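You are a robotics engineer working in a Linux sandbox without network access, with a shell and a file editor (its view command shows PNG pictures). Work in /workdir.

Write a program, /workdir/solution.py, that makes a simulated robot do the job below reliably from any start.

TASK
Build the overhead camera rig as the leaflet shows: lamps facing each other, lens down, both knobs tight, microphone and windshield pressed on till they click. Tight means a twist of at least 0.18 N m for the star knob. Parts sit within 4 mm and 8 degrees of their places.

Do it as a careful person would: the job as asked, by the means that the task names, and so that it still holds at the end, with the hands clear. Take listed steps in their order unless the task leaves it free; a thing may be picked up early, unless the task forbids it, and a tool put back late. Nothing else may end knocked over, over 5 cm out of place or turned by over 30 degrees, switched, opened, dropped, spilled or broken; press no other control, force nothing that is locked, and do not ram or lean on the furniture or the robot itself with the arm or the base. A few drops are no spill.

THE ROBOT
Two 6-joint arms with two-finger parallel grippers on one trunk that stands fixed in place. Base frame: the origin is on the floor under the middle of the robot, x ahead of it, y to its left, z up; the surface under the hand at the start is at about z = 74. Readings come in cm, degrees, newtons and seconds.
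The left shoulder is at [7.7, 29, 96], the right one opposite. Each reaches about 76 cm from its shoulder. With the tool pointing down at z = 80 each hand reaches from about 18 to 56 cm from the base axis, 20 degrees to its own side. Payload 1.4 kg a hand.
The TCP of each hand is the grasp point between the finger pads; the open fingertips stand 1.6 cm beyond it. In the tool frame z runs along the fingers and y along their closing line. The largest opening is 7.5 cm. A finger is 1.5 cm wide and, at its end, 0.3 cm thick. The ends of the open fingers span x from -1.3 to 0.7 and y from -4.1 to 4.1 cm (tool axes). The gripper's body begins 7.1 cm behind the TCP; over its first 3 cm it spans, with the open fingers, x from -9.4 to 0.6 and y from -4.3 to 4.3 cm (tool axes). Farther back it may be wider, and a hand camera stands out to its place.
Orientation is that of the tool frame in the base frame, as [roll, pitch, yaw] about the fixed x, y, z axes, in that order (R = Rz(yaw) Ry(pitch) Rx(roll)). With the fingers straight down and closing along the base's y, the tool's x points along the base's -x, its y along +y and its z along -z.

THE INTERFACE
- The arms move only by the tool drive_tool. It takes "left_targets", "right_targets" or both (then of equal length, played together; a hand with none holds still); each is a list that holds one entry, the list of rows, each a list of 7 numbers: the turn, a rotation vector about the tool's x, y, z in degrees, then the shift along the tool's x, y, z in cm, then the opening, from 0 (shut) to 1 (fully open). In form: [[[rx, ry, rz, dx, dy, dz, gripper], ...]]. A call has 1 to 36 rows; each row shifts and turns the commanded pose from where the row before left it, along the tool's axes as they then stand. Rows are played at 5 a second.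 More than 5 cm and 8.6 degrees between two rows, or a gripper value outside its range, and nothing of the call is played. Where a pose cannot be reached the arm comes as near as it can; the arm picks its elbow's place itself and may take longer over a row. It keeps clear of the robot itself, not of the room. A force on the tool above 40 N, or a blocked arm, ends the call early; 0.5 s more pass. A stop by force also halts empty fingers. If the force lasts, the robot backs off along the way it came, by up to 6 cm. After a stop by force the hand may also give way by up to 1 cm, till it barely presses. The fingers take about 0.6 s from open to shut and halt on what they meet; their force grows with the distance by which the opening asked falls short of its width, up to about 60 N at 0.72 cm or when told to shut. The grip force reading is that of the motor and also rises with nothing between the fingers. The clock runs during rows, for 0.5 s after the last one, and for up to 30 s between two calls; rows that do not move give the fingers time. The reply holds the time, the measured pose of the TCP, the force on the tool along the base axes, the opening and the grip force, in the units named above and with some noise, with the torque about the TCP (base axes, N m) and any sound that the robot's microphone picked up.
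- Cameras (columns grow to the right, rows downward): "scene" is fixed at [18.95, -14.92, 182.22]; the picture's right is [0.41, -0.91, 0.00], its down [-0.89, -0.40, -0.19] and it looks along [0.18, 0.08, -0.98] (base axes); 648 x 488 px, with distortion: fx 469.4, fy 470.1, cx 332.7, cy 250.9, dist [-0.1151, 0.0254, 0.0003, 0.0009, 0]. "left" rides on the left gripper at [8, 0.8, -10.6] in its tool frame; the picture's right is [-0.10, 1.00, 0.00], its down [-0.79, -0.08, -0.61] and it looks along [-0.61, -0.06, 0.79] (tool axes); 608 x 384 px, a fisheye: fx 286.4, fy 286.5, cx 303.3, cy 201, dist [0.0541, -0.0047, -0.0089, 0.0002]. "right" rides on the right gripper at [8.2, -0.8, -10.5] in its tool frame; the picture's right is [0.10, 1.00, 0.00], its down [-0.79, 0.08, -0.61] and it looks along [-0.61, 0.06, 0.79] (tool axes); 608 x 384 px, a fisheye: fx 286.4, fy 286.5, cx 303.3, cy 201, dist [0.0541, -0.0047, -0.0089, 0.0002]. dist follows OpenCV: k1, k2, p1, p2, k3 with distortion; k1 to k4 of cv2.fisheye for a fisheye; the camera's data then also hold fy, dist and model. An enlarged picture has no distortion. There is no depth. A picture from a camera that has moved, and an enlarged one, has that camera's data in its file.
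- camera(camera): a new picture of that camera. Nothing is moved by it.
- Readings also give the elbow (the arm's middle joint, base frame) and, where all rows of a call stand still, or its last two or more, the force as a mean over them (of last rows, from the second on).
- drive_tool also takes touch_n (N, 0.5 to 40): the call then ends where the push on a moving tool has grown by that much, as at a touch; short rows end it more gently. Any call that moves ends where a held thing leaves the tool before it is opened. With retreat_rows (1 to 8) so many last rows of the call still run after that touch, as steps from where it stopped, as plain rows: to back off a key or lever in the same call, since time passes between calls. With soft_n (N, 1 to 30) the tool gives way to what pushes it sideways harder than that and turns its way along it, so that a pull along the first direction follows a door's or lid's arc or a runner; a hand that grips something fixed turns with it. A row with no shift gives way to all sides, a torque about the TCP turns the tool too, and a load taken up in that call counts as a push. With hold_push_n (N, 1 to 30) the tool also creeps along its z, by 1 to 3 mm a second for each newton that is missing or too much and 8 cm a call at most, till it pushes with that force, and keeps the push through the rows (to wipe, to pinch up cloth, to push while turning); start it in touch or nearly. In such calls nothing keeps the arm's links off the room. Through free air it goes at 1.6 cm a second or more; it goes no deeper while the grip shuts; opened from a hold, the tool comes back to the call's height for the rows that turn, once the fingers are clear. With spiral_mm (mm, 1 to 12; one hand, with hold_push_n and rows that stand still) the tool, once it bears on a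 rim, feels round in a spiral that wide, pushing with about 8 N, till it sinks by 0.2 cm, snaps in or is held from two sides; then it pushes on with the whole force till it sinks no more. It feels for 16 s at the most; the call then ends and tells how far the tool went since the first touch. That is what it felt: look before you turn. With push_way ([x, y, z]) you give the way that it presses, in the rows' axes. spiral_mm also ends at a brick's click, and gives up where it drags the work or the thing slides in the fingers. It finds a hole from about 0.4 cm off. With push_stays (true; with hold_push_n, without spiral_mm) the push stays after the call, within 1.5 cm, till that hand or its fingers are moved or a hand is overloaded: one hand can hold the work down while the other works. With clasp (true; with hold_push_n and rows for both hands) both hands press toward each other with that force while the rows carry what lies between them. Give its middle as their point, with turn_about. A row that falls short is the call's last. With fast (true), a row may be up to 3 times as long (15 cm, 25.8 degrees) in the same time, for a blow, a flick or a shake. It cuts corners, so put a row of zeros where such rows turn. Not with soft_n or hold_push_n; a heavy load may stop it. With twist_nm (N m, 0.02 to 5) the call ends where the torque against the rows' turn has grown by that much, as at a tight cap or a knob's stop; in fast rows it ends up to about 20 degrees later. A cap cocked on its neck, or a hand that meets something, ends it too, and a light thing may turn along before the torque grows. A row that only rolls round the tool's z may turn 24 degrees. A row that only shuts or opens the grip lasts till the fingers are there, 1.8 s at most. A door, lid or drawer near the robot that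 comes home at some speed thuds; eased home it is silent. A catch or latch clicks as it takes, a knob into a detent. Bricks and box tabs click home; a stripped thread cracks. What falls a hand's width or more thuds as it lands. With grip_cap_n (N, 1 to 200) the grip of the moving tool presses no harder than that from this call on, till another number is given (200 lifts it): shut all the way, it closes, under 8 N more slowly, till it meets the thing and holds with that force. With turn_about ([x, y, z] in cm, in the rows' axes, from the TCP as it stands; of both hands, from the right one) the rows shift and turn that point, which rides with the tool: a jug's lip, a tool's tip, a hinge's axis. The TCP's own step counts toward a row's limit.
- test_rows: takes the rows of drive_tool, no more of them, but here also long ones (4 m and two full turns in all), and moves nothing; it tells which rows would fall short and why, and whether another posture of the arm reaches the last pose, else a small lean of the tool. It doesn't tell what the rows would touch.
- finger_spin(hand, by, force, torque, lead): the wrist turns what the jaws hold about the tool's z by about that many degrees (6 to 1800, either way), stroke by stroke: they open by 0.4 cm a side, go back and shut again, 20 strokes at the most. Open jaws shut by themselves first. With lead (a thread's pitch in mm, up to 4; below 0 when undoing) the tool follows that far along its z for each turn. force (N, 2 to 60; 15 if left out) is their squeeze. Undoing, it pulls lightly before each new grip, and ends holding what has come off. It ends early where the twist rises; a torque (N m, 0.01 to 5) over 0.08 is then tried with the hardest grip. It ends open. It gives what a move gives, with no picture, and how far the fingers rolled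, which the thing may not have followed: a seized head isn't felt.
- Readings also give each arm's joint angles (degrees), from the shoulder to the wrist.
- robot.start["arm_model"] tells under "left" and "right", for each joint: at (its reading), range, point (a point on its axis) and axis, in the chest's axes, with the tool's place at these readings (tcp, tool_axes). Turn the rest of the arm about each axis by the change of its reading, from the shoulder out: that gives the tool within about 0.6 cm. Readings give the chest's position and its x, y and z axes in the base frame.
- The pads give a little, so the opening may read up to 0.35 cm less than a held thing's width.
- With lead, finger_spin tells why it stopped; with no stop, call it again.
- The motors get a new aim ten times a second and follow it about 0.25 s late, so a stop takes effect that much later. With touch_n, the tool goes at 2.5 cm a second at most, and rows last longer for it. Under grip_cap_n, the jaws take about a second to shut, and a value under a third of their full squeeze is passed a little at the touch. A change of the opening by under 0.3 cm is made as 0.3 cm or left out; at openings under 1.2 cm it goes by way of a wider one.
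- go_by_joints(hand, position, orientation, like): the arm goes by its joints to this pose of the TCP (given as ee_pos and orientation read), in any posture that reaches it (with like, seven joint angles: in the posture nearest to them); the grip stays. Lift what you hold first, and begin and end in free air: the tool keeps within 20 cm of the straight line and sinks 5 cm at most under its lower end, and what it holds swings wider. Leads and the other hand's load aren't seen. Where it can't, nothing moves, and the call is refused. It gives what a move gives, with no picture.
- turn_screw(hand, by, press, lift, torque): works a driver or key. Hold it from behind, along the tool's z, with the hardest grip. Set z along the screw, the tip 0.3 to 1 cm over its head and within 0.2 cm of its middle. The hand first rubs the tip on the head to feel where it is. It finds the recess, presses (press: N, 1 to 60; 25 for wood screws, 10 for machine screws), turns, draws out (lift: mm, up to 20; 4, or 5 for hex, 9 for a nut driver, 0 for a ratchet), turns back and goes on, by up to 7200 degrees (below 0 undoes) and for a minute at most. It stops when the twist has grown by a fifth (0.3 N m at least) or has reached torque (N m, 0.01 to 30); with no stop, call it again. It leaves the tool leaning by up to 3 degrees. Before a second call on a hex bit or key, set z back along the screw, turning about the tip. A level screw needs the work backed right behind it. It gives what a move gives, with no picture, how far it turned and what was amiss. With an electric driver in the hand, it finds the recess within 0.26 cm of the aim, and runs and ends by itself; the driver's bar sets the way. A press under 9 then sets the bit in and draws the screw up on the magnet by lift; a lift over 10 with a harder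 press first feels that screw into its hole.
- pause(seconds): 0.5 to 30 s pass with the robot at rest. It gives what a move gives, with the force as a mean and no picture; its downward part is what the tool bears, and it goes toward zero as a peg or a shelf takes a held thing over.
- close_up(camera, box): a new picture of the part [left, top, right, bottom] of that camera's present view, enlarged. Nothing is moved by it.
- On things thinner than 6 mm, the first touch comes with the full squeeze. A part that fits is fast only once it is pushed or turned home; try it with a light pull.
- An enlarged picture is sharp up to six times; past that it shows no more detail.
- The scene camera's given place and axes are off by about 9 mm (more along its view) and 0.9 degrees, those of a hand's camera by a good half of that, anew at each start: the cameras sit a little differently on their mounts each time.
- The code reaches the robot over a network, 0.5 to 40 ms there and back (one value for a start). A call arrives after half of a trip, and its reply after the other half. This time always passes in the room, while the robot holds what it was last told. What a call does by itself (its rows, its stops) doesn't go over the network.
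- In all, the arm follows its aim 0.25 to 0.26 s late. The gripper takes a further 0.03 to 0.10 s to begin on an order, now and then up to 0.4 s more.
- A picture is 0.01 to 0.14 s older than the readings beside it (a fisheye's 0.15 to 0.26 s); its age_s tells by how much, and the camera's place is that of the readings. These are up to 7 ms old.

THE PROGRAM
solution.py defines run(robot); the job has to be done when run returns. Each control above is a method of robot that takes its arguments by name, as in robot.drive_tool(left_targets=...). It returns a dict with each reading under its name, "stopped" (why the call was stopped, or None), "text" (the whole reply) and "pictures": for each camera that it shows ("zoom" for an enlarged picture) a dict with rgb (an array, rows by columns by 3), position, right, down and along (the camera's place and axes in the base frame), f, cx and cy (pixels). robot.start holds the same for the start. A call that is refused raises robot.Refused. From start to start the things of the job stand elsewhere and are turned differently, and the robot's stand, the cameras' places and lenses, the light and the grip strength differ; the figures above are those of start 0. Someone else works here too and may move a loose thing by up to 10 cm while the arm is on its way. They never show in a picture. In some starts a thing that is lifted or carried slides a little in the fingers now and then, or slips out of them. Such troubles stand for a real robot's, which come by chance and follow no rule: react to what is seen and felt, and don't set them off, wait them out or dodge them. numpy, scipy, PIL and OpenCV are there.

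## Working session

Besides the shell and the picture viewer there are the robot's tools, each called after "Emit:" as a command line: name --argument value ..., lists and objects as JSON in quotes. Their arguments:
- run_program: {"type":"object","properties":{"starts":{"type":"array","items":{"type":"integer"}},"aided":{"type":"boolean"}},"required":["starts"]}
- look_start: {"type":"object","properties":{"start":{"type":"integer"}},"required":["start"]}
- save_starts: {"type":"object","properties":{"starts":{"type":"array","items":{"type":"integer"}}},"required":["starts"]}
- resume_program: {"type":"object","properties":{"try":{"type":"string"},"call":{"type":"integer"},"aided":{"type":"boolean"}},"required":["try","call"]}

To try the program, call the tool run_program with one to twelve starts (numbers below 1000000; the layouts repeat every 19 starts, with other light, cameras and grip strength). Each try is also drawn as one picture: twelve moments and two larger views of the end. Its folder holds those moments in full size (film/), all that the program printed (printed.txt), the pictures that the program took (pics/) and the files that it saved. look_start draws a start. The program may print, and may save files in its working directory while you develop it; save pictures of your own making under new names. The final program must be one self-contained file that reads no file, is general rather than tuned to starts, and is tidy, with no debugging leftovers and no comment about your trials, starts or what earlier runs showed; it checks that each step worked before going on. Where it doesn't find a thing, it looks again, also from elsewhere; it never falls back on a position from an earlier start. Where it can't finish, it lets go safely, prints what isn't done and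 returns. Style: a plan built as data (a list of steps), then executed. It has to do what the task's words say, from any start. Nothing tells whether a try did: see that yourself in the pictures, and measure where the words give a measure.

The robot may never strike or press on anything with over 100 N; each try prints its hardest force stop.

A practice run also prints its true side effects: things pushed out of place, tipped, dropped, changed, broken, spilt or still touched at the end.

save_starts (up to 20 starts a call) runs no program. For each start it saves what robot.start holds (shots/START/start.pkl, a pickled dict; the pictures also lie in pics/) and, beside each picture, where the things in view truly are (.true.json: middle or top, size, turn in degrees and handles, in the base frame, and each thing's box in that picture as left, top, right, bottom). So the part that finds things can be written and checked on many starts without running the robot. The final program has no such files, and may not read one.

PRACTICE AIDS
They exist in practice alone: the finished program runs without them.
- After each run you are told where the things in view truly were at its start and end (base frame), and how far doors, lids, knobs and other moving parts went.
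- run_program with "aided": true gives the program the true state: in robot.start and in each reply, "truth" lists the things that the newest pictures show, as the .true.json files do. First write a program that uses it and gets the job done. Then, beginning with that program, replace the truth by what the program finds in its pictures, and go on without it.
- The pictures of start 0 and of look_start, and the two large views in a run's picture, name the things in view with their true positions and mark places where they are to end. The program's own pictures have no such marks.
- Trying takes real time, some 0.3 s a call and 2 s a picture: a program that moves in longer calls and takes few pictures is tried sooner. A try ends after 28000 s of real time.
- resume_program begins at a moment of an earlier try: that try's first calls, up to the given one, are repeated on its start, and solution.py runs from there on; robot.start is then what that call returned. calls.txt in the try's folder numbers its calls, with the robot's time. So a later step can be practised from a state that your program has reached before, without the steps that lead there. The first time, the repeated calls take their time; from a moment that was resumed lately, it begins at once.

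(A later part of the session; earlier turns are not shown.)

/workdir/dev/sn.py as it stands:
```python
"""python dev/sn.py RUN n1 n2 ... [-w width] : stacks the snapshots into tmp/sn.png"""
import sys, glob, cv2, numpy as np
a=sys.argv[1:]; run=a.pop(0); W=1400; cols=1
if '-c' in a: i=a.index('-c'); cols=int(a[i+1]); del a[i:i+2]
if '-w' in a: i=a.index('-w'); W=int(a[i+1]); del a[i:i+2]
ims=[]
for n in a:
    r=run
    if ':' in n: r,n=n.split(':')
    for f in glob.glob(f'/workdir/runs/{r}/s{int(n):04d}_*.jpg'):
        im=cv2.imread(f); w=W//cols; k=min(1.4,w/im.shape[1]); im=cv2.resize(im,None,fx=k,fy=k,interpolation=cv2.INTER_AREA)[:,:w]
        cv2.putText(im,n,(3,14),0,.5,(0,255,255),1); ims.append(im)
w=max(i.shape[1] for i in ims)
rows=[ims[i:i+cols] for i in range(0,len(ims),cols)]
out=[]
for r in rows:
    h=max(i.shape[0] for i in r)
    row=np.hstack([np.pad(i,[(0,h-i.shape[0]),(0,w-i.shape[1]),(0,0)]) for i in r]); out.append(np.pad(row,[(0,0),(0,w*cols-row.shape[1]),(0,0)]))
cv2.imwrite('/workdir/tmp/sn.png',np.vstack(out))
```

```bash
cd /workdir && dev/lg 028_start18 "lash|locate|lookout" | sed -n '/== right lamp/,$p' | head -120
```

```text
[176 211s] == right lamp
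[180 220s]    measure lamp [0.86 0.83] 0.84 moved [ 0.02 -0.2  -0.01  0.04 -0.17 -1.61] right [-0.02 -0.11 -0.28  0.32  0.15 -0.27]
[180 220s]    leg right 7.75 width 1.9 lean 59.86 60.0 hold [ 0.35 -0.35  8.12] via [ 38. -28.  74.]
[184 225s]    measure lamp [0.83 0.73] 0.83 moved [-0.34  0.23 -0.    0.05 -0.1  -0.37] right [-0.02 -0.02 -0.01 -0.02 -0.08  0.1 ]
[189 232s]    shut 2.41 for 1.9
[191 235s] MISHAP the fingers missed the lamp
[194 239s]    measure lamp [0.83 0.83] 0.78 moved [ 0.45 -0.2  -0.02 -0.   -0.04 -2.86] right [-0.01 -0.16 -0.27  0.24  0.17 -0.29]
[194 239s]    leg right 8.63 width 1.9 lean 64.71 65.0 hold [ 0.36 -0.35  8.02] via [ 38. -48.  74.]
[198 245s]    measure lamp [0.83 0.79] 0.83 moved [-0.29  0.12  0.01  0.18 -0.06 -0.68] right [-0.01 -0.02  0.02  0.01 -0.01  0.05]
[200 249s]    shut 1.81 for 1.9
[201 250s]    best pose 2.15
[204 256s]    measure lamp [0.85 0.  ] 0.85 moved [-0.15  0.03 -0.1   0.27 -0.05 -0.09] right [0. 0. 0. 0. 0. 0.]
[212 268s]    measure lamp [0.91 0.44] 0.78 moved [-0.27  0.38 -0.    0.22 -0.02  0.62] right [ 0.03  0.03 -0.01  0.22 -0.16  0.06]
[212 268s]    leg right 1.32 width 5.0 lean 0.22 0.0 hold [-0.  -0.1  6.7] via None
[216 272s]    measure lamp [0.87 0.81] 0.8 moved [ 0.23 -0.25  0.01  0.02  0.02  0.21] right [-0.04  0.03  0.1  -0.06 -0.1  -0.03]
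[221 279s]    shut 4.92 for 5.0
[222 280s]    best pose 0.45
[228 288s]    measure lamp [0.93 0.89] 0.73 moved [ 0.07  0.03  0.11  0.14 -0.51 -0.19] left [-0.02 -0.15 -0.15  0.09  0.05 -0.11] right [-0.03 -0.02  0.02 -0.13  0.24 -0.06]
[233 291s]    measure lamp [0.93 0.92] 0.79 moved [ 0.01  0.   -0.01  0.1  -0.06  0.13] left [-0.09  0.04  0.07 -0.   -0.23 -0.16] right [ 0.01 -0.02  0.06  0.06 -0.07  0.07]
[233 291s]    line up 0.9 [ 0.03 -0.13  2.15 -0.34  0.03  0.07] [-0.02  0.   -0.07  0.03 -0.01  0.06]
[235 294s]      at [-0.06 -0.09  0.74 -0.12 -0.11 -0.28] [0.6 0.1 0.4]
[239 294s]    measure lamp [0.92 0.94] 0.77 moved [ 0.01  0.    0.01 -0.05 -0.04  0.05] left [-0.03 -0.01 -0.01  0.02  0.05 -0.05] right [ 0.03  0.04 -0.01  0.02 -0.01  0.01]
[240 296s]      sink 1.0 [ 0.02 -0.02  0.05 -0.18 -0.23  0.17] [2.3 0.1 3.9]
[241 297s]      sink 3.4 [ 0.04 -0.07  0.04 -0.24 -0.23  0.07] [ 0.6 -0.2  3.9]
[246 298s]    measure lamp [0.92 0.9 ] 0.74 moved [-0.    0.01  0.01  0.01  0.03 -0.02] left [ 0.    0.02 -0.03  0.06 -0.01 -0.01] right [ 0.05  0.   -0.01  0.02  0.02  0.02]
[246 298s]    sunk [-0.   -0.04  0.18 -0.15 -0.04  0.03] 0
[252 301s]    measure lamp [0.9  0.84] 0.75 moved [-0.04  0.03 -0.11  0.32  0.48 -0.4 ] left [-0.01  0.02 -0.05  0.05  0.04 -0.01] right [-0.03 -0.09 -0.12  0.09 -0.01  0.17]
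[252 301s]    seated [-0.04 -0.01  0.07  0.17  0.43 -0.37]
[252 301s] == left lamp
[256 310s]    measure lamp [0.85 0.85] 0.7 moved [ 0.16 -0.16  0.01 -0.06  0.04  0.79] left [ 0.02  0.01  0.22  0.12 -0.24 -0.02]
[256 310s]    leg right 2.19 width 5.0 lean 29.96 30.0 hold [-0.    0.35  6.65] via None
[263 319s]    measure lamp [0.9  0.54] 0.75 moved [-0.24  0.01  0.   -0.03 -0.09 -0.24] left [ 0.04  0.02 -0.01  0.1  -0.   -0.06] right [ 0.06 -0.01  0.09  0.21 -0.05 -0.12]
[268 326s]    shut 4.94 for 5.0
[269 328s]    best pose 0.89
[275 334s]    measure lamp [0.87 0.9 ] 0.83 moved [ 0.06  0.08 -0.04  0.   -0.37 -0.12] left [ 0.01 -0.29  0.34 -0.02  0.19 -0.15] right [ 0.03 -0.07  0.1  -0.04 -0.17 -0.14]
[280 337s]    measure lamp [0.84 0.9 ] 0.81 moved [ 0.    0.02  0.    0.13  0.02 -0.02] left [-0.02 -0.05  0.08  0.03 -0.06  0.07] right [ 0.05  0.    0.04  0.04 -0.   -0.03]
[280 337s]    line up 0.9 [ 0.07  0.04  1.93  0.16 -0.19  0.3 ] [-0.    0.05 -0.05  0.13  0.07 -0.01]
[283 341s]      at [-0.01  0.12  0.51  0.48  0.09 -0.2 ] [0.8 0.5 0. ]
[287 341s]    measure lamp [0.82 0.91] 0.78 moved [-0.    0.02  0.    0.09  0.05  0.07] left [ 0.    0.01  0.03  0.06 -0.08  0.04] right [-0.05  0.02  0.03  0.06 -0.01 -0.09]
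[288 343s]      sink 1.0 [-0.1   0.06  0.05  0.42  0.29 -0.08] [-1.3 -0.6  1.9]
[289 344s]      sink 3.4 [-0.11  0.03  0.04  0.06  0.13 -0.14] [2.7 0.5 4.1]
[294 346s]    measure lamp [0.86 0.89] 0.83 moved [ 0.    0.01  0.01  0.05 -0.02  0.08] left [-0.03  0.    0.    0.07  0.02 -0.03] right [-0.01  0.08  0.09  0.03  0.05 -0.04]
[294 346s]    sunk [-0.07 -0.    0.02  0.15 -0.07 -0.09] 0
[300 349s]    measure lamp [0.87 0.87] 0.75 moved [ 0.09 -0.03  0.08 -0.23 -0.54 -0.22] left [ 0.19  0.15 -0.12  0.05 -0.06 -0.38] right [-0.13  0.08 -0.14 -0.16  0.02  0.23]
[300 349s]    seated [ 0.03 -0.03  0.1  -0.08 -0.62 -0.31]
[300 349s] == blue filter
[304 358s]    measure blue filter [0.75 0.82 0.76] 0.75 moved [-0.17  0.03 -0.02  0.44  0.52  0.49] right [-0.01 -0.   -0.04  0.07  0.13 -0.04]
[304 358s]    leg right 2.97 width 0.3 lean 8.92 10.0 hold [-0.07  0.    5.93] via None
[308 362s]    measure blue filter [0.76 0.78 0.66] 0.76 moved [ 0.1  -0.14  0.01 -1.38  0.44  0.14] right [-0.52 -0.14  0.25 -0.21 -0.07 -0.11]
[313 370s]    shut 0.23 for 0.3
[314 371s]    best pose 1.33
[320 379s]    measure blue filter [0.76 0.87 0.96] 0.76 moved [-0.07  0.02  0.15  0.13 -1.29 -0.81] left [-0.08  0.03  0.33 -0.1   0.27  0.14] right [ 0.03 -0.05 -0.04 -0.    0.16  0.1 ]
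[325 381s]    measure blue filter [0.76 0.89 0.95] 0.76 moved [ 0.02  0.02 -0.03 -0.01  0.    0.86] left [-0.06  0.11  0.12  0.22  0.08  0.04] right [-0.01 -0.03 -0.03  0.   -0.12  0.03]
[325 381s]    line up 0.9 [ 0.16 -0.06  5.04 -0.25 -0.71  0.16] [-0.02 -0.01  0.03  0.05 -0.25  1.02]
[330 383s]    measure blue filter [0.77 0.87 0.96] 0.76 moved [ 0.01 -0.   -0.    0.    0.   -0.06] left [ 0.    0.06  0.03  0.16 -0.02  0.07] right [ 0.02  0.14  0.03 -0.06  0.06 -0.21]
[330 383s]    line up 0.6 [-0.03  0.07  4.41  0.28  0.14 -0.15] [-0.03  0.13 -0.02  0.09  0.05  0.06]
[335 385s]    measure blue filter [0.76 0.86 0.96] 0.76 moved [ 0.01  0.01 -0.    0.05 -0.03 -0.01] left [ 0.01  0.04  0.01  0.11 -0.03  0.04] right [ 0.01  0.03  0.03 -0.05  0.01  0.01]
[335 385s]    line up 0.6 [ 0.   -0.03  4.41 -0.02  0.19 -0.06] [-0.02  0.06 -0.02  0.06 -0.08  0.03]
[337 388s]      at [-0.07 -0.04  3.2  -0.15  0.31 -0.05] [2.1 0.5 2.6]
[341 388s]    measure blue filter [0.8  0.84 0.95] 0.77 moved [ 0.01 -0.   -0.02 -0.02 -0.2   0.04] left [ 0.02  0.   -0.    0.01 -0.06  0.05] right [-0.05  0.03 -0.05 -0.03 -0.01 -0.02]
[342 390s]      sink 1.0 [-0.03 -0.02  2.36 -0.13  0.    0.28] [2.9 1.  4.5]
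[343 391s]      sink 1.0 [-0.02  0.    1.51 -0.03 -0.09  0.19] [2.1 1.2 3.7]
[344 392s]      sink 1.0 [-0.04  0.02  0.9  -0.03 -0.31  0.19] [2.3 0.4 3.8]
[345 393s]      sink 1.0 [-0.04  0.08  0.51  0.06 -0.42  0.11] [-1.1 -0.3  3. ]
[346 394s]      sink 1.0 [-0.02  0.05  0.51  0.06 -0.42  0.11] [-0.2 -0.2  4.7]
[347 395s]      sink 3.4 [-0.05  0.03  0.1  -0.03 -0.23 -0.11] [-0.5 -0.4  3.6]
[348 396s]      sink 3.4 [-0.01  0.06  0.05 -0.03 -0.27 -0.11] [-0.2  0.4  6.3]
[353 398s]    measure blue filter [0.69 0.9  0.91] 0.69 moved [ 0.05 -0.01 -0.01 -0.1  -0.08  0.03] left [ 0.03  0.03  0.02  0.09 -0.06  0.08] right [ 0.01 -0.09  0.04  0.08 -0.05  0.01]
[353 398s]    sunk [-0.   -0.01  0.06 -0.05 -0.33 -0.22] 0
[359 401s]    measure blue filter [0.8  0.91 0.91] 0.75 moved [ 0.02 -0.08 -0.03 -0.91  0.17 -0.18] left [ 0.14 -0.06 -0.2  -0.07 -0.43  0.  ] right [-0.02 -0.11 -0.03 -0.01  0.01  0.2 ]
[359 401s]    seated [ 0.02 -0.09  0.03 -0.95 -0.16 -0.4 ]
[359 401s] == orange filter
[363 410s]    measure orange filter [0.86 0.69 0.87] 0.49 moved [ 0.05  0.03  0.09  8.27 -1.14  1.24] right [-0.04  0.01  0.11 -0.1  -0.07 -0.02]
[363 410s]    leg right 7.43 width 4.2 lean 28.48 35.0 hold [-0.   -0.23  5.9 ] via None
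[367 413s]    measure orange filter [0.87 0.8  0.8 ] 0.76 moved [-0.12  0.   -0.01  0.02  0.07  0.13] right [-0.02 -0.01 -0.03  0.05  0.24  0.02]
[370 418s]    shut 4.11 for 4.2
[371 420s]    best pose 1.66
[377 428s]    measure orange filter [0.81 0.84 0.91] 0.81 moved [ 0.01 -0.13  0.11 -1.84 -0.51 -0.79] left [-0.04 -0.3   0.37 -0.29 -0.15 -0.11] right [-0.03  0.03 -0.13 -0.01  0.22  0.13]
[383 432s]    measure orange filter [0.83 0.83 0.87] 0.83 moved [ 0.   -0.01  0.   -0.06  0.04  0.23] left [-0.   -0.06  0.11 -0.06 -0.08 -0.07] right [-0.06  0.1   0.15 -0.06  0.03  0.09]
[383 432s]    line up 0.9 [-0.04  0.11  4.67  0.27 -0.04 -0.24] [-0.11  0.1  -0.08 -0.07  0.17  0.32]
[388 433s]    measure orange filter [0.81 0.84 0.86] 0.81 moved [-0.01  0.   -0.   -0.06 -0.01 -0.01] left [-0.03  0.    0.02  0.02  0.04  0.03] right [-0.03  0.    0.01  0.03 -0.02  0.  ]
[388 433s]    line up 0.6 [ 0.07 -0.06  4.46 -0.09 -0.19  0.05] [-0.01  0.02  0.01 -0.02 -0.02  0.02]
[392 439s]      at [-0.06 -0.11  3.54 -0.28  0.14 -0.14] [-0.4 -0.1  1.6]
[396 439s]    measure orange filter [0.82 0.83 0.89] 0.82 moved [ 0.   -0.02  0.   -0.39 -0.06 -0.28] left [-0.04  0.01  0.04  0.1   0.17  0.1 ] right [ 0.1  -0.07 -0.09  0.09  0.    0.11]
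[397 440s]      sink 1.0 [ 0.14 -0.03  3.66 -0.17 -0.23 -0.26] [5.4 2.1 7.1]
[398 442s]      sink 3.4 [ 0.08 -0.08  3.63 -0.3  -0.25  0.01] [3.7 0.7 5.7]
[399 443s]      sink 6.76 [ 0.08 -0.03  3.63 -0.3  -0.35 -0.04] [-0.4  0.2  7. ]
[400 444s]      sink 11.46 [ 0.15 -0.09  3.64 -0.11 -0.47 -0.08] [-1.5 -2.2 12. ]
[401 446s]      sink 17 [ 0.09 -0.01  3.7   0.08 -0.34  0.05] [-0.8 -0.2 18.1]
[406 448s]    measure orange filter [0.84 0.83 0.9 ] 0.84 moved [-0.01 -0.   -0.   -0.04  0.08  0.08] left [-0.03  0.    0.02  0.03  0.07  0.03] right [-0.07  0.02  0.01  0.05 -0.    0.04]
[406 448s]    sunk [ 0.25  0.14  4.13  0.47 -0.51  0.51] 0
[407 450s]      sink 1.0 [ 0.56  0.21  3.88  0.46 -1.22  0.1 ] [3.9 2.4 4.2]
[408 451s]      sink 1.0 [ 0.6   0.27  3.87  0.59 -1.39  0.08] [1.7 0.5 3.2]
[409 452s]      sink 3.4 [ 0.49  0.24  3.82  0.48 -1.12  0.1 ] [-7.4 -3.7  2.7]
[410 454s]      sink 6.76 [ 0.84  0.17  3.82  0.36 -1.91 -0.04] [2.1 0.7 7.4]
[411 455s]      sink 11.46 [ 1.31  0.2   3.78 -0.13 -3.09  0.46] [ 2.1  1.  10.5]
[412 457s]      sink 18.05 [ 2.32  0.17  3.45 -0.34 -5.23  0.46] [ 1.   0.2 14.9]
[413 458s]      sink 18.05 [ 3.04  0.14  3.1  -0.38 -6.75  0.48] [ 1.3  0.6 13.9]
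[414 459s]      sink 18.05 [ 3.26  0.22  3.07 -0.33 -7.16  0.43] [ 3.2  1.5 15.5]
[415 460s]      sink 22.1 [ 3.57  0.19  2.63 -0.1  -7.69  0.23] [ 3.   2.3 17.9]
[416 462s]      sink 22.1 [  4.88   0.06   2.18  -0.72 -10.03  -0.33] [ 1.8  0.9 16.7]
[417 463s]      sink 22.1 [  5.66  -0.02   1.76  -0.76 -11.4   -0.79] [ 4.9  2.3 16. ]
[418 464s]      sink 22.1 [  5.94  -0.09   1.67  -0.81 -11.88  -0.89] [ 4.8  1.7 16.6]
[424 467s]    measure orange filter [0.85 0.32 0.91] 0.69 moved [ 0.02 -0.03  0.03  0.3  -0.32 -0.06] left [-0.01 -0.01  0.14  0.09 -0.08  0.03] right [ 0.11 -0.02  0.04 -0.09  0.14  0.03]
[424 467s] MISHAP the lamp is not where it was
[468 519s]    rig 0.69 0.5 [ 0.15  0.   -0.   -0.    0.   -0.01]
[471 527s]    measure orange filter [0.39 0.79] 0.38 moved [-0.97 -0.27 -0.72  1.29  3.9  11.09] right [-0.01  0.03  0.06  0.11  0.05 -0.06]
[471 527s] MISHAP the orange filter is no longer where it was
[510 570s]    rig 0.83 0.75 [ 0.05 -0.09 -0.   -0.    0.   -0.23]
[510 570s] orange filter [64.58 49.41] 0.28
[513 586s]    measure orange filter [0.22 0.  ] 0.22 moved [ 0.48 -0.   -0.42  0.01  1.27 -0.02] left [-0.04 -0.04 -0.04  0.06 -0.08  0.  ]
[515 586s]    measure orange filter [0.25 0.  ] 0.25 moved [ 0.47 -0.   -0.42  0.01  1.28 -0.02] left [-0.04 -0.04 -0.04  0.06 -0.08  0.  ]
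[515 586s] MISHAP the orange filter is no longer where it was
[554 632s]    rig 0.83 0.69 [ 0.03 -0.07 -0.   -0.    0.   -0.18]
[554 632s] orange filter [64.29 65.64] 0.21
[557 651s]    measure orange filter [0.19 0.  ] 0.19 moved [   1.1    -0.      4.48    0.06 -101.03    0.04] left [-0.04 -0.13  0.17  0.23  0.07  0.06]
[559 651s]    measure orange filter [0.15 0.  ] 0.15 moved [ -0.23   0.     0.37  -0.01 -12.43   0.03] left [-0.01 -0.05  0.08  0.11  0.05  0.02]
[559 651s] MISHAP the orange filter is no longer where it was
[598 697s]    rig 0.82 0.74 [ 0.04 -0.08 -0.   -0.    0.   -0.17]
[598 697s] orange filter [62.18 51.84] 0.16
```

```bash
cd /workdir && cat dev/src/b_parts.py; ls runs/028_start18 | grep -E "s0(39|40|42|18)"; python dev/sn.py 028_start18 396 406 424 -c 1 -w 1600
```

```text
# ------------------------------------------------------------------------------------- parts

def pinch(spot, width, closing, cost=0.0, above=-9.0, within=9.0):
    """Grasps of a spot from all around one closing line ('x', '-x', 'y', '-y' or 'z' of the part).

    The fingertips stay `above` a height, and `within` a distance past the spot sideways, where a
    table may be. Gives each tool pose with its width and cost."""
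    line = {'x': rz(90), '-x': rz(-90), 'y': rz(0), '-y': rz(180), 'z': rx(90)}[closing]
    grasps = []
    for tilt in (180,) if closing == 'z' else range(0, 360, 5):
        T = ry(tilt) @ at(z=-.4)
        tips = apply(T, [[.6, 0, 1.6], [-.75, 0, 1.6]])
        way = np.sign(T[0, 2].round(3))
        back = max(0, (way * tips[:, 0]).max() - within)
        up = max(0, above - spot[2] - tips[:, 2].min())
        grasps.append((pose(spot) @ line @ at(-way * back, 0, up) @ T, width, cost))
    return grasps


@dataclass(eq=False)
class Kind:
    """A sort of thing. Its frame has z up as it is built in, and its origin in the middle of its foot."""
    name: str
    shape: Shape
    colours: list        # the colour classes by which it is found
    folds: int           # its symmetry about z
    rests: list          # the ways it can lie on the table, the usual one first
    grasps: list = ()
    squeeze: float = 60
    depth: float = 0     # how far it sinks from first meeting its seat
    push: float = 8
    clicks: bool = False
    mouths: tuple = (0,)    # where along its x it meets its seat
    corner: tuple = ()      # for a close fit with no lead-in: a corner of the face that enters first

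    def __post_init__(self):
        self.symmetries = rz(np.arange(self.folds) * 360 / self.folds)
        self.round = self.folds > 6
        self.rests = [at(*-apply(R, self.shape.middle)[:2], -apply(R, self.shape.corners)[:, 2].min()) @ R
                      for R in self.rests]

    def period(self, rest):
        """The least turn on the table after which it looks the same."""
        return 360 / self.folds if abs(rest[2, 2]) > .99 else 360

    @cached_property
    def holds(self):
        """The grasps in which the pads, and only they, touch the part: tool poses, widths and costs."""
        pad = grid(np.arange(.6, -8, -.2), [1], np.arange(1.6, -6, -.2)).reshape(-1, 3)
        pad = pad[pad[:, 0] > np.interp(pad[:, 2], [-5.6, -4.3, -1.6, 1.6], [-9.4, -6.3, -3.2, -.75])]
        palm = np.array(PALM_BALLS)
        holds = []
        for T, width, cost in self.grasps:
            gaps = np.array([self.shape.outside(apply(T, pad * [1, side * width / 2, 1])) for side in (1, -1)])
            patch = pad[(gaps.max(0) < .12) & (pad[:, 2] > -2)]
            if len(patch) > 5 and gaps.min() > -.07 and (self.shape.distance(apply(T, palm[:, :3])) > palm[:, 3]).all():
                holds.append((T, width, cost + .5 / length(patch.std(0))))
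        return tuple(map(np.array, zip(*holds)))


def star():
    """The knob's six lobes, as three crossed slabs."""
    lobe = [apply(rz(a), [r, 0, z]) for r, a in [(1.6, 0), (1.53, 9), (1.53, -9), (1.29, 28), (1.29, -28)]
            for z in (.67, 1.75)]
    return [apply(rz([a, a + 180]), lobe).reshape(-1, 3) for a in (30, 90, 150)]


UPRIGHT, INVERTED = rz(0), rx(180)

BASE = Kind('base', Shape(
    plate=[box(17, 32, (0, 1.65), .2)],
    pink=[box((-5.86, 4.72), 17.04, (1, 1.66))],
    black=twice(walls((3.16, 3.16), (2.08, 2.08), (1.65, 5.4)), 1.94, 13),
    steel=twice([lathe((.85, 1.65), (.85, 2.55), (.58, 3), sides=4)], -5.5, 12),
    brass=[lathe((.35, 1.65), (.35, 2), (.22, 2.4), sides=16) + [6.75, -7, 0]]), ['pink'], 1, [UPRIGHT])

POST_BLOCK = Kind('post block', Shape(
    wood=[box(11.6, 5.6, (0, .56))] + twice(walls((4, 4), (2.36, 2.36), (.56, 2.76)), 3.3)), ['wood'], 2, [UPRIGHT])

FILTER_BLOCK = Kind('filter block', Shape(
    wood=[box(12.4, 4.4, (0, .56))] + twice(walls((5.6, 1.76), (4.45, .45), (.56, 2.18)), 3.3)), ['wood', 'blue'], 2, [UPRIGHT])

MICROPHONE = Kind('microphone', Shape(
    black=[lathe((1.4, 0), (1.4, 1)), lathe((1, 1), (.7, 1.3)), lathe((.7, 1), (.7, 3.4))],
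    brass=[lathe((1.03, 3.4), (1.03, 3.8))],
    grey=[lathe((.7, 3.8), (.7, 5.7), (.48, 6))]), ['black', 'pale', 'wood'], 36, [ry(97), UPRIGHT],
    pinch((0, 0, 4.9), 1.4, 'y', above=3.95, within=.55) + pinch((0, 0, 2.3), 1.4, 'y', within=.8)
    + pinch((0, 0, .6), 2.8, 'y', above=.2, within=1.1) + pinch((0, 0, 3.6), 2.06, 'y', 1, within=.7),
    depth=.75, push=30, clicks=True)

WINDSHIELD = Kind('windshield', Shape(
    yellow=[lathe((1.32, 0), (1.5, .3), (1.5, 2.63), (1.22, 3.34), (.61, 3.75), (.1, 3.8))],
    hole=[lathe((.76, -.01), (.76, .1))]), ['yellow'], 36, [ry(90), UPRIGHT],
    pinch((0, 0, 1.6), 3, 'y', within=1.1) + pinch((0, 0, 1.9), 3.7, 'z', 3), depth=2.2, push=30, clicks=True)

LAMP = Kind('lamp', Shape(
    black=[box(3.4, 3.4, (0, 1.9), .06), box(5, (-1.3, .6), (3.8, 8), .15), box(5, (.6, 1.35), (3.7, 4.1))]
    + twice([box((2.17, 2.5), (.6, 1.35), (4.1, 7.9)), box((1.78, 2.17), (1.04, 1.35), (4.1, 7.62))]),
    steel=[lathe((.5, 1.9), (.5, 3.8), sides=12)],
    led=[box(4.3, (.5, .62), (4.2, 7.7))]), ['black', 'wood'], 1, [UPRIGHT, rx(84), rx(-87), ry(96), ry(-96), INVERTED],
    [g for sign in ('', '-') for g in pinch((0, -.1, 6.3), 5, sign + 'x', within=1)
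     + pinch((0, -.35, 7.4), 1.9, sign + 'y', .7, above=6.8) + pinch((0, 0, 1), 3.4, sign + 'y', 1, above=.3)
     + pinch((0, 0, 1), 3.4, sign + 'x', 1, above=.3)], depth=1.35, push=12)

BLUE_FILTER, ORANGE_FILTER = [Kind(
    colour + ' filter', Shape(**{colour: [box(4.2, .3, (0, 5.8))]}), [like], 2, [rx(90), rx(-90)],
    pinch((0, 0, 5), .3, 'y', above=4.25) + pinch((0, 0, 5), 4.2, 'x', 4, above=4.25),
    squeeze=30, depth=3.9, push=17) for colour, like in (('blue', 'blue'), ('orange', 'wood'))]

POST = Kind('post', Shape(
    steel=[np.vstack([box(2, 2, (.45, 15)), box(1.3, 1.3, (0, 0))]),
           lathe((.3, 15), (.3, 16.6), (.18, 16.8), sides=12)]), ['pale'], 4, [ry(90)],
    [g for z in (7.5, 10, 12, 13.8) for g in pinch((0, 0, z), 2, 'y', .05 * z, within=.8)], depth=3.75, push=10)

BAR = Kind('cross bar', Shape(
    steel=walls((7.05, 5.5), (4.8, 3.6), (0, 1)) + twice([box((3.5, 14.6), 2.55, (0, 1))]),
    hole=twice([lathe((.38, .9), (.38, 1.005), sides=16)], 13)), ['pale'], 2, [UPRIGHT],
    [g for x in (0, 2, -2) for g in pinch((x, 0, .5), 5.5, 'y', .6 * abs(x), above=.15)]
    + [g for x in (5.5, -5.5) for g in pinch((x, 0, .5), 2.55, 'y', 5, above=.15)]
    + [g for y in (2, -2) for g in pinch((0, y, .5), 7.05, 'x', 4, above=.15)], depth=1.8, mouths=(-13, 13))

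KNOB = Kind('star knob', Shape(
    black=[lathe((.88, 0), (.88, .67), sides=16)] + star()), ['black'], 6, [UPRIGHT, INVERTED],
    pinch((0, 0, 1.2), 3.2, 'y', above=.35), depth=.85, push=5)

CRADLE = Kind('cradle', Shape(
    red=walls((6.7, 4.9), (6, 4.22), (1.4, 2.4)) + walls((6.7, 4.9), (2.74, 2.74), (1, 1.4))
    + walls((4.6, 3.4), (2.74, 2.74), (0, 1))), ['red'], 2, [UPRIGHT, INVERTED],
    pinch((0, 0, 1.8), 4.9, 'y', above=1.25) + pinch((0, 0, 1.8), 6.7, 'x', 1.5, above=1.25),
    depth=1, push=5, corner=(2.3, 1.7, 0))

CAMERA = Kind('camera', Shape(
    white=[box(5.8, 4, (1, 3.79), .4)], screen=[box(4.4, 3, (3.6, 3.8))],
    black=[lathe((1.2, 0), (1.2, 1))]), ['pale', 'black'], 2, [UPRIGHT, INVERTED, rx(90), rx(-90)],
    pinch((0, 0, 2.8), 4, 'y', above=2.25) + pinch((0, 0, 2.8), 5.8, 'x', .3, above=2.25),
    depth=1, push=5, corner=(2.9, 2, 1))


# What is to be found, the more striking things first, and the blocks in whose slots some of them stand.
INVENTORY = [POST_BLOCK, POST, POST, FILTER_BLOCK, BLUE_FILTER, ORANGE_FILTER, CRADLE, WINDSHIELD, BAR, LAMP, LAMP,
             CAMERA, MICROPHONE, KNOB, KNOB]
BLOCK_OF = {POST: POST_BLOCK, BLUE_FILTER: FILTER_BLOCK, ORANGE_FILTER: FILTER_BLOCK}
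SLOTS = at([-3.3, 3.3], 0, .6)


class Thing(Frame):
    """A thing on the table or in the rig. Its stance gives the covariance with which it may lie off its pose."""

    def __init__(self, kind, T, parent=None, stance=None):
        super().__init__(T, parent, kind.shape)
        self.kind, self.stance = kind, stance
        self.rivals = []        # other poses that a closer look may yet bear out
        self.entered = False    # whether it stands straight in its seat's mouth, or deeper
        self.turned = 0         # how far it has been screwed on

    @property
    def middle(self):
        return apply(self.world, self.shape.middle)

    @property
    def region(self):
        return self.middle + 1.2 * (apply(self.world, self.shape.bounds) - self.middle)

    def variants(self):
        """Its pose, and other ways in which it could lie on the same spot."""
        spot, radius = at(*self.middle[:2], apply(self.world, self.shape.corners)[:, 2].min()), self.shape.radius
        poses = spot @ rz(np.array([0, -45, 45, -90, 90]) / radius) @ inv(spot) @ self.world
        if radius > 6:
            return list(combine(poses, at([0, -1.5, 1.5, 0, 0], [0, 0, 0, -.8, .8])))
        return [*poses, *[spot @ rz(yaw) @ R for R in self.kind.rests for yaw in np.arange(0, self.kind.period(R), 30)]]
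s0180_lamp.jpg
s0184_lamp.jpg
s0396_orange_filter.jpg
s0406_orange_filter.jpg
s0424_orange_filter.jpg
```

View /workdir/tmp/sn.png

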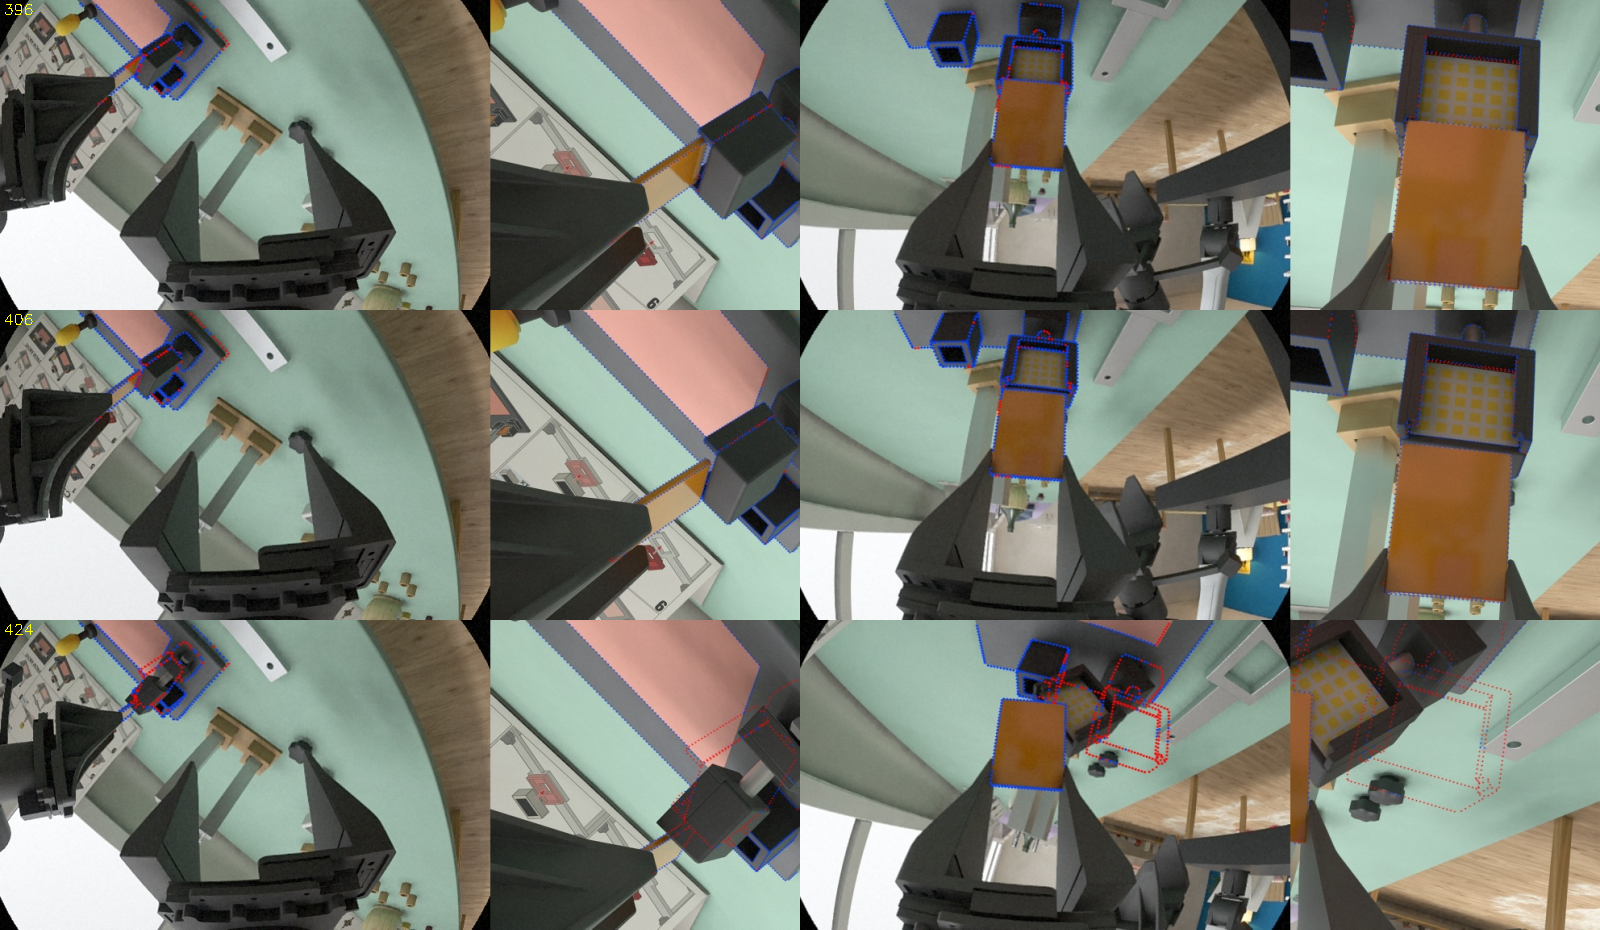

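```bash
cd /workdir && dev/lg 028_start21 "lash|locate|lookout|sink" | sed -n '/== right post/,/== left post/p' | head -20;  dev/lg 028_start21 "lash|locate|lookout" | sed -n '/== cross bar/,$p' | head -75
```

```text
[415 449s] == right post
[419 456s]    measure post [0.92 0.95 0.42] 0.92 moved [ 0.    0.05  0.04  0.   -0.38 -0.41] left [ 0.02  0.03 -0.05  0.13 -0.02  0.07]
[419 456s]    leg left 14.34 width 2 lean 64.82 65.0 hold [-0.97  0.   13.97] via [57.27 14.2  75.  ]
[423 461s]    measure post [0.9  0.75 0.13] 0.9 moved [-0.    0.02  0.02 -0.12  0.15  0.37] left [ 0.11 -0.03 -0.09  0.11  0.14  0.03]
[427 467s]    shut 1.92 for 2
[428 469s]    best pose 2.43
[431 474s]    measure post [0.8 0.9] 0.8 moved [-0.11  0.06  0.18  0.17  0.03  0.77] left [ 0.05 -0.05  0.03 -0.11  0.09  0.02]
[440 486s]    measure post [0.8  0.94 0.77] 0.8 moved [-0.    0.02  0.08  0.33  0.05 -0.12] left [-0.11 -0.19  0.21  0.24 -0.3  -0.12]
[440 486s] MISHAP the right post is out of reach
[443 491s]    measure post [0.9  0.79] 0.87 moved [-0.   -0.07  0.23  0.24 -0.1   0.11] left [-0.22 -0.15  0.01 -0.3   0.1   0.  ]
[443 491s]    leg right 4.85 width 2 lean 44.9 45.0 hold [ 0.76  0.   10.28] via None
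[448 500s]    measure post [0.83 0.85] 0.83 moved [ 0.    0.19 -0.04  0.09  0.18  0.02] right [ 0.01  0.01  0.01  0.03  0.09 -0.03]
[451 504s]    shut 1.92 for 2
[452 506s]    best pose 1.77
[458 516s]    measure post [0.77 0.9 ] 0.75 moved [ 0.08  0.1  -0.07  0.46  0.25  0.51] left [ 0.01 -0.02  0.03  0.06  0.09 -0.  ] right [ 0.06  0.06 -0.07  0.09  0.17  0.15]
[463 518s]    measure post [0.8  0.89] 0.65 moved [ 0.03  0.01 -0.01  0.02 -0.1   0.15] left [-0.02 -0.01  0.02 -0.01  0.03  0.03] right [ 0.03  0.02 -0.04  0.06  0.14  0.03]
[463 518s]    line up 0.9 [ 0.06 -0.05  4.51  0.05 -0.34  0.03] [ 0.01  0.02  0.04 -0.05  0.04  0.17]
[465 521s]      at [-0.01 -0.12  4.03 -0.57  0.4  -0.27] [1.1 1.2 3.9]
[470 527s]      at [-0.07  0.01  4.   -0.12  0.23  0.36] [-1.6  0.6  5.4]
[476 534s]      at [-0.02 -0.06  4.04  0.09  0.08  0.33] [6.1 4.5 4.2]
[663 713s] == cross bar
[667 721s]    measure cross bar [0.8  0.87] 0.74 moved [-0.04 -0.08  0.   -0.03 -0.03 -0.01] right [ 0.02  0.03  0.03 -0.02 -0.03  0.07]
[667 721s]    leg right 4.81 width 5.5 lean 10.02 10.0 hold [0.07 0.   1.86] via None
[671 727s]    measure cross bar [0.91 0.86] 0.89 moved [ 0.02 -0.    0.   -0.   -0.08  0.06] right [-0.02 -0.02  0.06  0.08  0.02  0.1 ]
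[675 733s]    shut 5.54 for 5.5
[676 734s]    best pose 1.59
[676 734s] MISHAP there is no free way for the arm
[677 737s]    best pose 1.38
[677 737s] MISHAP there is no free way for the arm
[677 737s]    best pose inf
[677 737s]    best pose inf
[700 767s]    >> the right upper arm leant on something, up to 7 N
[701 768s]    >> the right upper arm leant on something, up to 6 N
[703 770s]    >> the right upper arm leant on something, up to 6 N
[706 774s]    >> the right upper arm leant on something, up to 4 N
[707 775s]    >> the right upper arm leant on something, up to 7 N
[708 776s]    >> the right upper arm leant on something, up to 10 N
[721 789s]    rig 0.67 0.54 [ 0.01 -0.08  0.    0.    0.    0.02]
[721 789s] post block [61.82  2.56] 0.37
[721 789s]    best pose 1.38
[728 806s]    measure cross bar [0.81 0.76 0.16 0.81] 0.74 moved [-0.16  0.02  0.21  1.07 -0.41 -0.14] left [ 0.03  0.06  0.15  0.11 -0.08 -0.11] right [-0.01  0.01 -0.03  0.03  0.05  0.04]
[734 808s]    measure cross bar [0.83 0.79 0.2  0.8 ] 0.77 moved [ 0.01 -0.   -0.04  0.16 -0.03  0.01] left [-0.03  0.    0.03  0.01  0.06 -0.01] right [ 0.08 -0.    0.08  0.2   0.09 -0.03]
[734 808s]    line up 0.9 [-0.05  0.07  2.43 -0.17 -0.31  0.09] [-0.06  0.   -0.11 -0.03  0.06  0.18]
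[740 810s]    measure cross bar [0.84 0.8  0.19 0.81] 0.77 moved [-0.    0.    0.    0.17 -0.02  0.01] left [-0.    0.01  0.    0.01  0.    0.  ] right [ 0.06  0.04  0.02  0.2   0.07 -0.12]
[740 810s]    line up 0.6 [-0.07  0.05  2.32 -0.01  0.15 -0.06] [-0.05  0.04 -0.01 -0.01  0.04  0.17]
[745 817s]      at [ 0.15  0.04  1.67  0.08 -0.39  0.12] [1.6 0.6 1.7]
[750 823s]      at [ 0.21 -0.04  1.49  0.07 -0.89  0.23] [1.3 0.6 2.3]
[754 828s]      at [-0.3  -0.06  1.78  0.04  0.5  -0.09] [1.4 0.3 0.5]
[759 834s]      at [ 0.21  0.13  1.35 -0.23 -0.69  0.27] [2.3 0.2 2.1]
[764 834s]    measure cross bar [0.83 0.82 0.33 0.81] 0.74 moved [ 0.03 -0.   -0.04  0.02 -1.46  0.1 ] left [ 0.02  0.04  0.02  0.07 -0.05 -0.01] right [-0.02 -0.01 -0.01  0.09 -0.02  0.1 ]
[772 838s]    measure cross bar [0.82 0.78 0.19 0.82] 0.8 moved [-0.01  0.01  0.04  0.3  -0.12 -0.02] left [-0.02 -0.01 -0.03 -0.02  0.03 -0.03] right [ 0.    0.11  0.01 -0.01  0.05 -0.01]
[772 838s]    line up 0.9 [ 0.01 -0.12  2.38 -0.78 -0.09  0.06] [ 0.05  0.13  0.03  0.32 -0.07  0.01]
[778 840s]    measure cross bar [0.81 0.77 0.21 0.81] 0.79 moved [ 0.   -0.   -0.01  0.02  0.04  0.02] left [-0.    0.   -0.01  0.    0.01 -0.  ] right [-0.08 -0.02 -0.02  0.14 -0.03  0.11]
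[778 840s]    line up 0.6 [-0.14 -0.01  2.45 -0.09  0.24 -0.2 ] [ 0.12 -0.02 -0.01 -0.14  0.01 -0.02]
[780 843s]      at [-0.11  0.12  1.79  0.56 -0.14  0.06] [3.2 0.1 3.8]
[785 849s]      at [ 0.25 -0.04  1.56  0.07 -1.03 -0.03] [ 0.1  0.4 -0.1]
[790 856s]      at [-0.09  0.06  1.79 -0.04  0.02 -0.03] [2.8 0.8 4.3]
[794 860s]      at [-0.11  0.01  1.77  0.27  0.02 -0.08] [3.9 0.  2.9]
[802 864s]    measure cross bar [0.83 0.77 0.35 0.85] 0.8 moved [ 0.    0.    0.    0.25 -0.32  0.01] left [ 0.01  0.   -0.   -0.01  0.    0.01] right [ 0.08  0.03 -0.01  0.11  0.09 -0.06]
[802 864s]    line up 0.9 [-0.01  0.01  2.81  0.28  0.36  0.39] [-0.06  0.04  0.02  0.16 -0.24  0.08]
[806 870s]      at [ 0.03  0.01  1.8   0.24 -0.17  0.13] [ 1.7 -0.2  3.2]
[810 875s]      at [ 0.03  0.01  1.65  0.13 -0.68  0.06] [-0.4  0.   1.2]
[814 880s]      at [-0.02 -0.08  1.82  0.24 -0.02  0.13] [2.4 0.1 2.4]
[821 888s]      at [ 0.22  0.16  1.55  0.33 -0.77  0.03] [1.7 0.9 1.7]
[829 892s]    measure cross bar [0.78 0.78 0.35 0.82] 0.78 moved [ 0.01  0.   -0.01  0.01 -0.56  0.05] left [ 0.    0.   -0.01  0.   -0.01 -0.  ] right [-0.03  0.05  0.03  0.02 -0.01 -0.01]
[829 892s]    line up 0.9 [-0.02  0.02  2.72 -0.06  0.31 -0.04] [ 0.04  0.05 -0.05 -0.01 -0.56  0.06]
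[831 895s]      at [-0.26 -0.06  1.78  0.58 -0.12 -0.1 ] [ 8.9 -0.5  2.2]
[838 903s]      at [ 0.05 -0.01  1.74  0.21 -0.08 -0.23] [-0.1  0.7  2.2]
[845 912s]      at [-0.12  0.13  1.74  0.22 -0.02  0.07] [6.3 0.1 5.7]
[852 920s]      at [-0.07 -0.21  1.77  0.11  0.04 -0.21] [2.6 0.8 3.5]
[860 924s]    measure cross bar [0.8  0.76 0.35 0.83] 0.8 moved [ 0.    0.    0.02  0.21 -0.29  0.04] left [-0.    0.01  0.01  0.01 -0.   -0.01] right [ 0.03  0.04 -0.03  0.05  0.04  0.04]
[860 924s]    line up 0.9 [-0.08  0.03  3.04  0.41  0.45  0.1 ] [-0.01  0.06  0.05  0.16 -0.25  0.02]
[862 927s]      at [ 0.08  0.14  1.79  0.57 -0.09 -0.15] [0.9 0.2 3.2]
[866 932s]      at [-0.12  0.07  1.8   0.38 -0.05 -0.11] [ 1.  -0.6  2.5]
[870 937s]      at [ 0.01 -0.    1.81  0.3   0.09  0.1 ] [2.9 0.3 3.3]
[874 942s]      at [-0.09  0.05  1.77  0.37  0.12 -0.02] [ 0.  -0.1  1.2]
[882 945s]    measure cross bar [0.84 0.79 0.32 0.83] 0.78 moved [ 0.01 -0.   -0.01 -0.03 -0.33  0.02] left [ 0.02  0.   -0.01  0.01 -0.04  0.02] right [-0.13  0.02 -0.02 -0.02 -0.01  0.07]
[882 945s]    line up 0.9 [ 0.    0.04  2.67  0.29 -0.    0.19] [ 0.14  0.02 -0.03 -0.03 -0.35 -0.08]
[888 947s]    measure cross bar [0.83 0.81 0.33 0.83] 0.77 moved [-0.   -0.01 -0.03 -0.11  0.16 -0.  ] left [-0.    0.   -0.01  0.01  0.   -0.01] right [-0.05  0.03 -0.03 -0.05 -0.07  0.13]
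[888 947s]    line up 0.6 [-0.06 -0.04  2.38 -0.05 -0.07 -0.24] [ 0.07  0.03 -0.02 -0.09  0.08 -0.11]
[890 950s]      at [-0.2  -0.13  1.78  0.26  0.15  0.18] [1.7 0.2 3.9]
[895 957s]      at [ 0.16 -0.13  1.7   0.14  0.12  0.  ] [-3.6  0.   0.1]
[899 962s]      at [-0.07  0.11  1.74  0.15  0.18 -0.1 ] [ 1.7 -1.   4. ]
[906 970s]      at [ 0.09  0.12  1.75  0.37  0.06 -0.24] [ 4.  -1.1  3.3]
[914 974s]    measure cross bar [0.82 0.77 0.23 0.82] 0.79 moved [ 0.    0.    0.02  0.07 -0.36  0.03] left [ 0.01 -0.01  0.01 -0.01 -0.01  0.02] right [-0.04 -0.08 -0.    0.1   0.    0.03]
[914 974s]    line up 0.9 [-0.06 -0.01  2.62  0.06  0.03  0.11] [ 0.03 -0.07  0.01 -0.03 -0.36  0.01]
[916 977s]      at [ 0.08 -0.08  1.8   0.23 -0.19  0.28] [ 5.  -1.2  2.8]
[920 982s]      at [-0.07 -0.07  1.77  0.12 -0.08 -0.1 ] [4.2 0.  3.9]
[924 987s]      at [ 0.11 -0.08  1.77  0.13 -0.05  0.1 ] [2.  0.6 2.7]
[930 994s]      at [-0.13  0.23  1.79  0.12  0.06 -0.1 ] [ 2.7 -0.2  3.5]
[939 999s]    measure cross bar [0.82 0.78 0.32 0.79] 0.79 moved [-0.    0.01  0.02  0.24 -0.31  0.04] left [-0.   -0.   -0.01 -0.01  0.01 -0.01] right [ 0.06  0.07  0.06  0.06  0.08 -0.  ]
[939 999s]    line up 0.9 [-0.1  -0.1   2.68 -0.17  0.16 -0.06] [-0.06  0.08 -0.03  0.19 -0.23  0.06]
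[941 1002s]      at [ 0.07 -0.16  1.75  0.32 -0.12  0.05] [0.6 0.6 1.2]
[945 1007s]      at [ 0.09 -0.03  1.7   0.12  0.1   0.19] [-1.8  0.3  0.9]
[952 1015s]      at [-0.24  0.11  1.74  0.21  0.12 -0.03] [ 4.1 -0.5  5.1]
```

```bash
cd /workdir && python dev/sn.py 028_start21 663 671 728 -c 1 -w 1700; dev/lg 028_start21 "lash|locate|lookout| at |line up|measure" | sed -n '/== cross bar/,$p' | tail -32
```

```text
[667 721s]    leg right 4.81 width 5.5 lean 10.02 10.0 hold [0.07 0.   1.86] via None
[675 733s]    shut 5.54 for 5.5
[676 734s]    best pose 1.59
[676 734s] MISHAP there is no free way for the arm
[677 737s]    best pose 1.38
[677 737s] MISHAP there is no free way for the arm
[677 737s]    best pose inf
[677 737s]    best pose inf
[700 767s]    >> the right upper arm leant on something, up to 7 N
[701 768s]    >> the right upper arm leant on something, up to 6 N
[703 770s]    >> the right upper arm leant on something, up to 6 N
[706 774s]    >> the right upper arm leant on something, up to 4 N
[707 775s]    >> the right upper arm leant on something, up to 7 N
[708 776s]    >> the right upper arm leant on something, up to 10 N
[721 789s]    rig 0.67 0.54 [ 0.01 -0.08  0.    0.    0.    0.02]
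[721 789s] post block [61.82  2.56] 0.37
[721 789s]    best pose 1.38
[1012 1078s] MISHAP the cross bar does not go into its seat
[1012 1078s]    best pose 1.83
[1313 1366s] MISHAP the cross bar does not go into its seat
[1313 1366s]    best pose inf
[1313 1366s]    best pose inf
[1342 1404s]    >> the right upper arm leant on something, up to 6 N
[1384 1450s]    rig 0.87 0.74 [ 0.01 -0.03 -0.    0.    0.   -0.07]
[1384 1450s] cross bar [ 66.36 -24.65] 0.21
[1389 1474s] MISHAP the cross bar is no longer where it was
[1428 1525s]    rig 0.87 0.75 [-0.02 -0.02  0.   -0.    0.   -0.15]
[1428 1525s] cross bar [ 66.64 -21.36] 0.18
[1433 1552s] MISHAP the cross bar is no longer where it was
[1472 1601s]    rig 0.86 0.79 [-0.04  0.01 -0.    0.    0.    0.13]
[1472 1601s] cross bar [ 66.62 -29.53] 0.17
[1477 1628s] MISHAP the cross bar is no longer where it was
```

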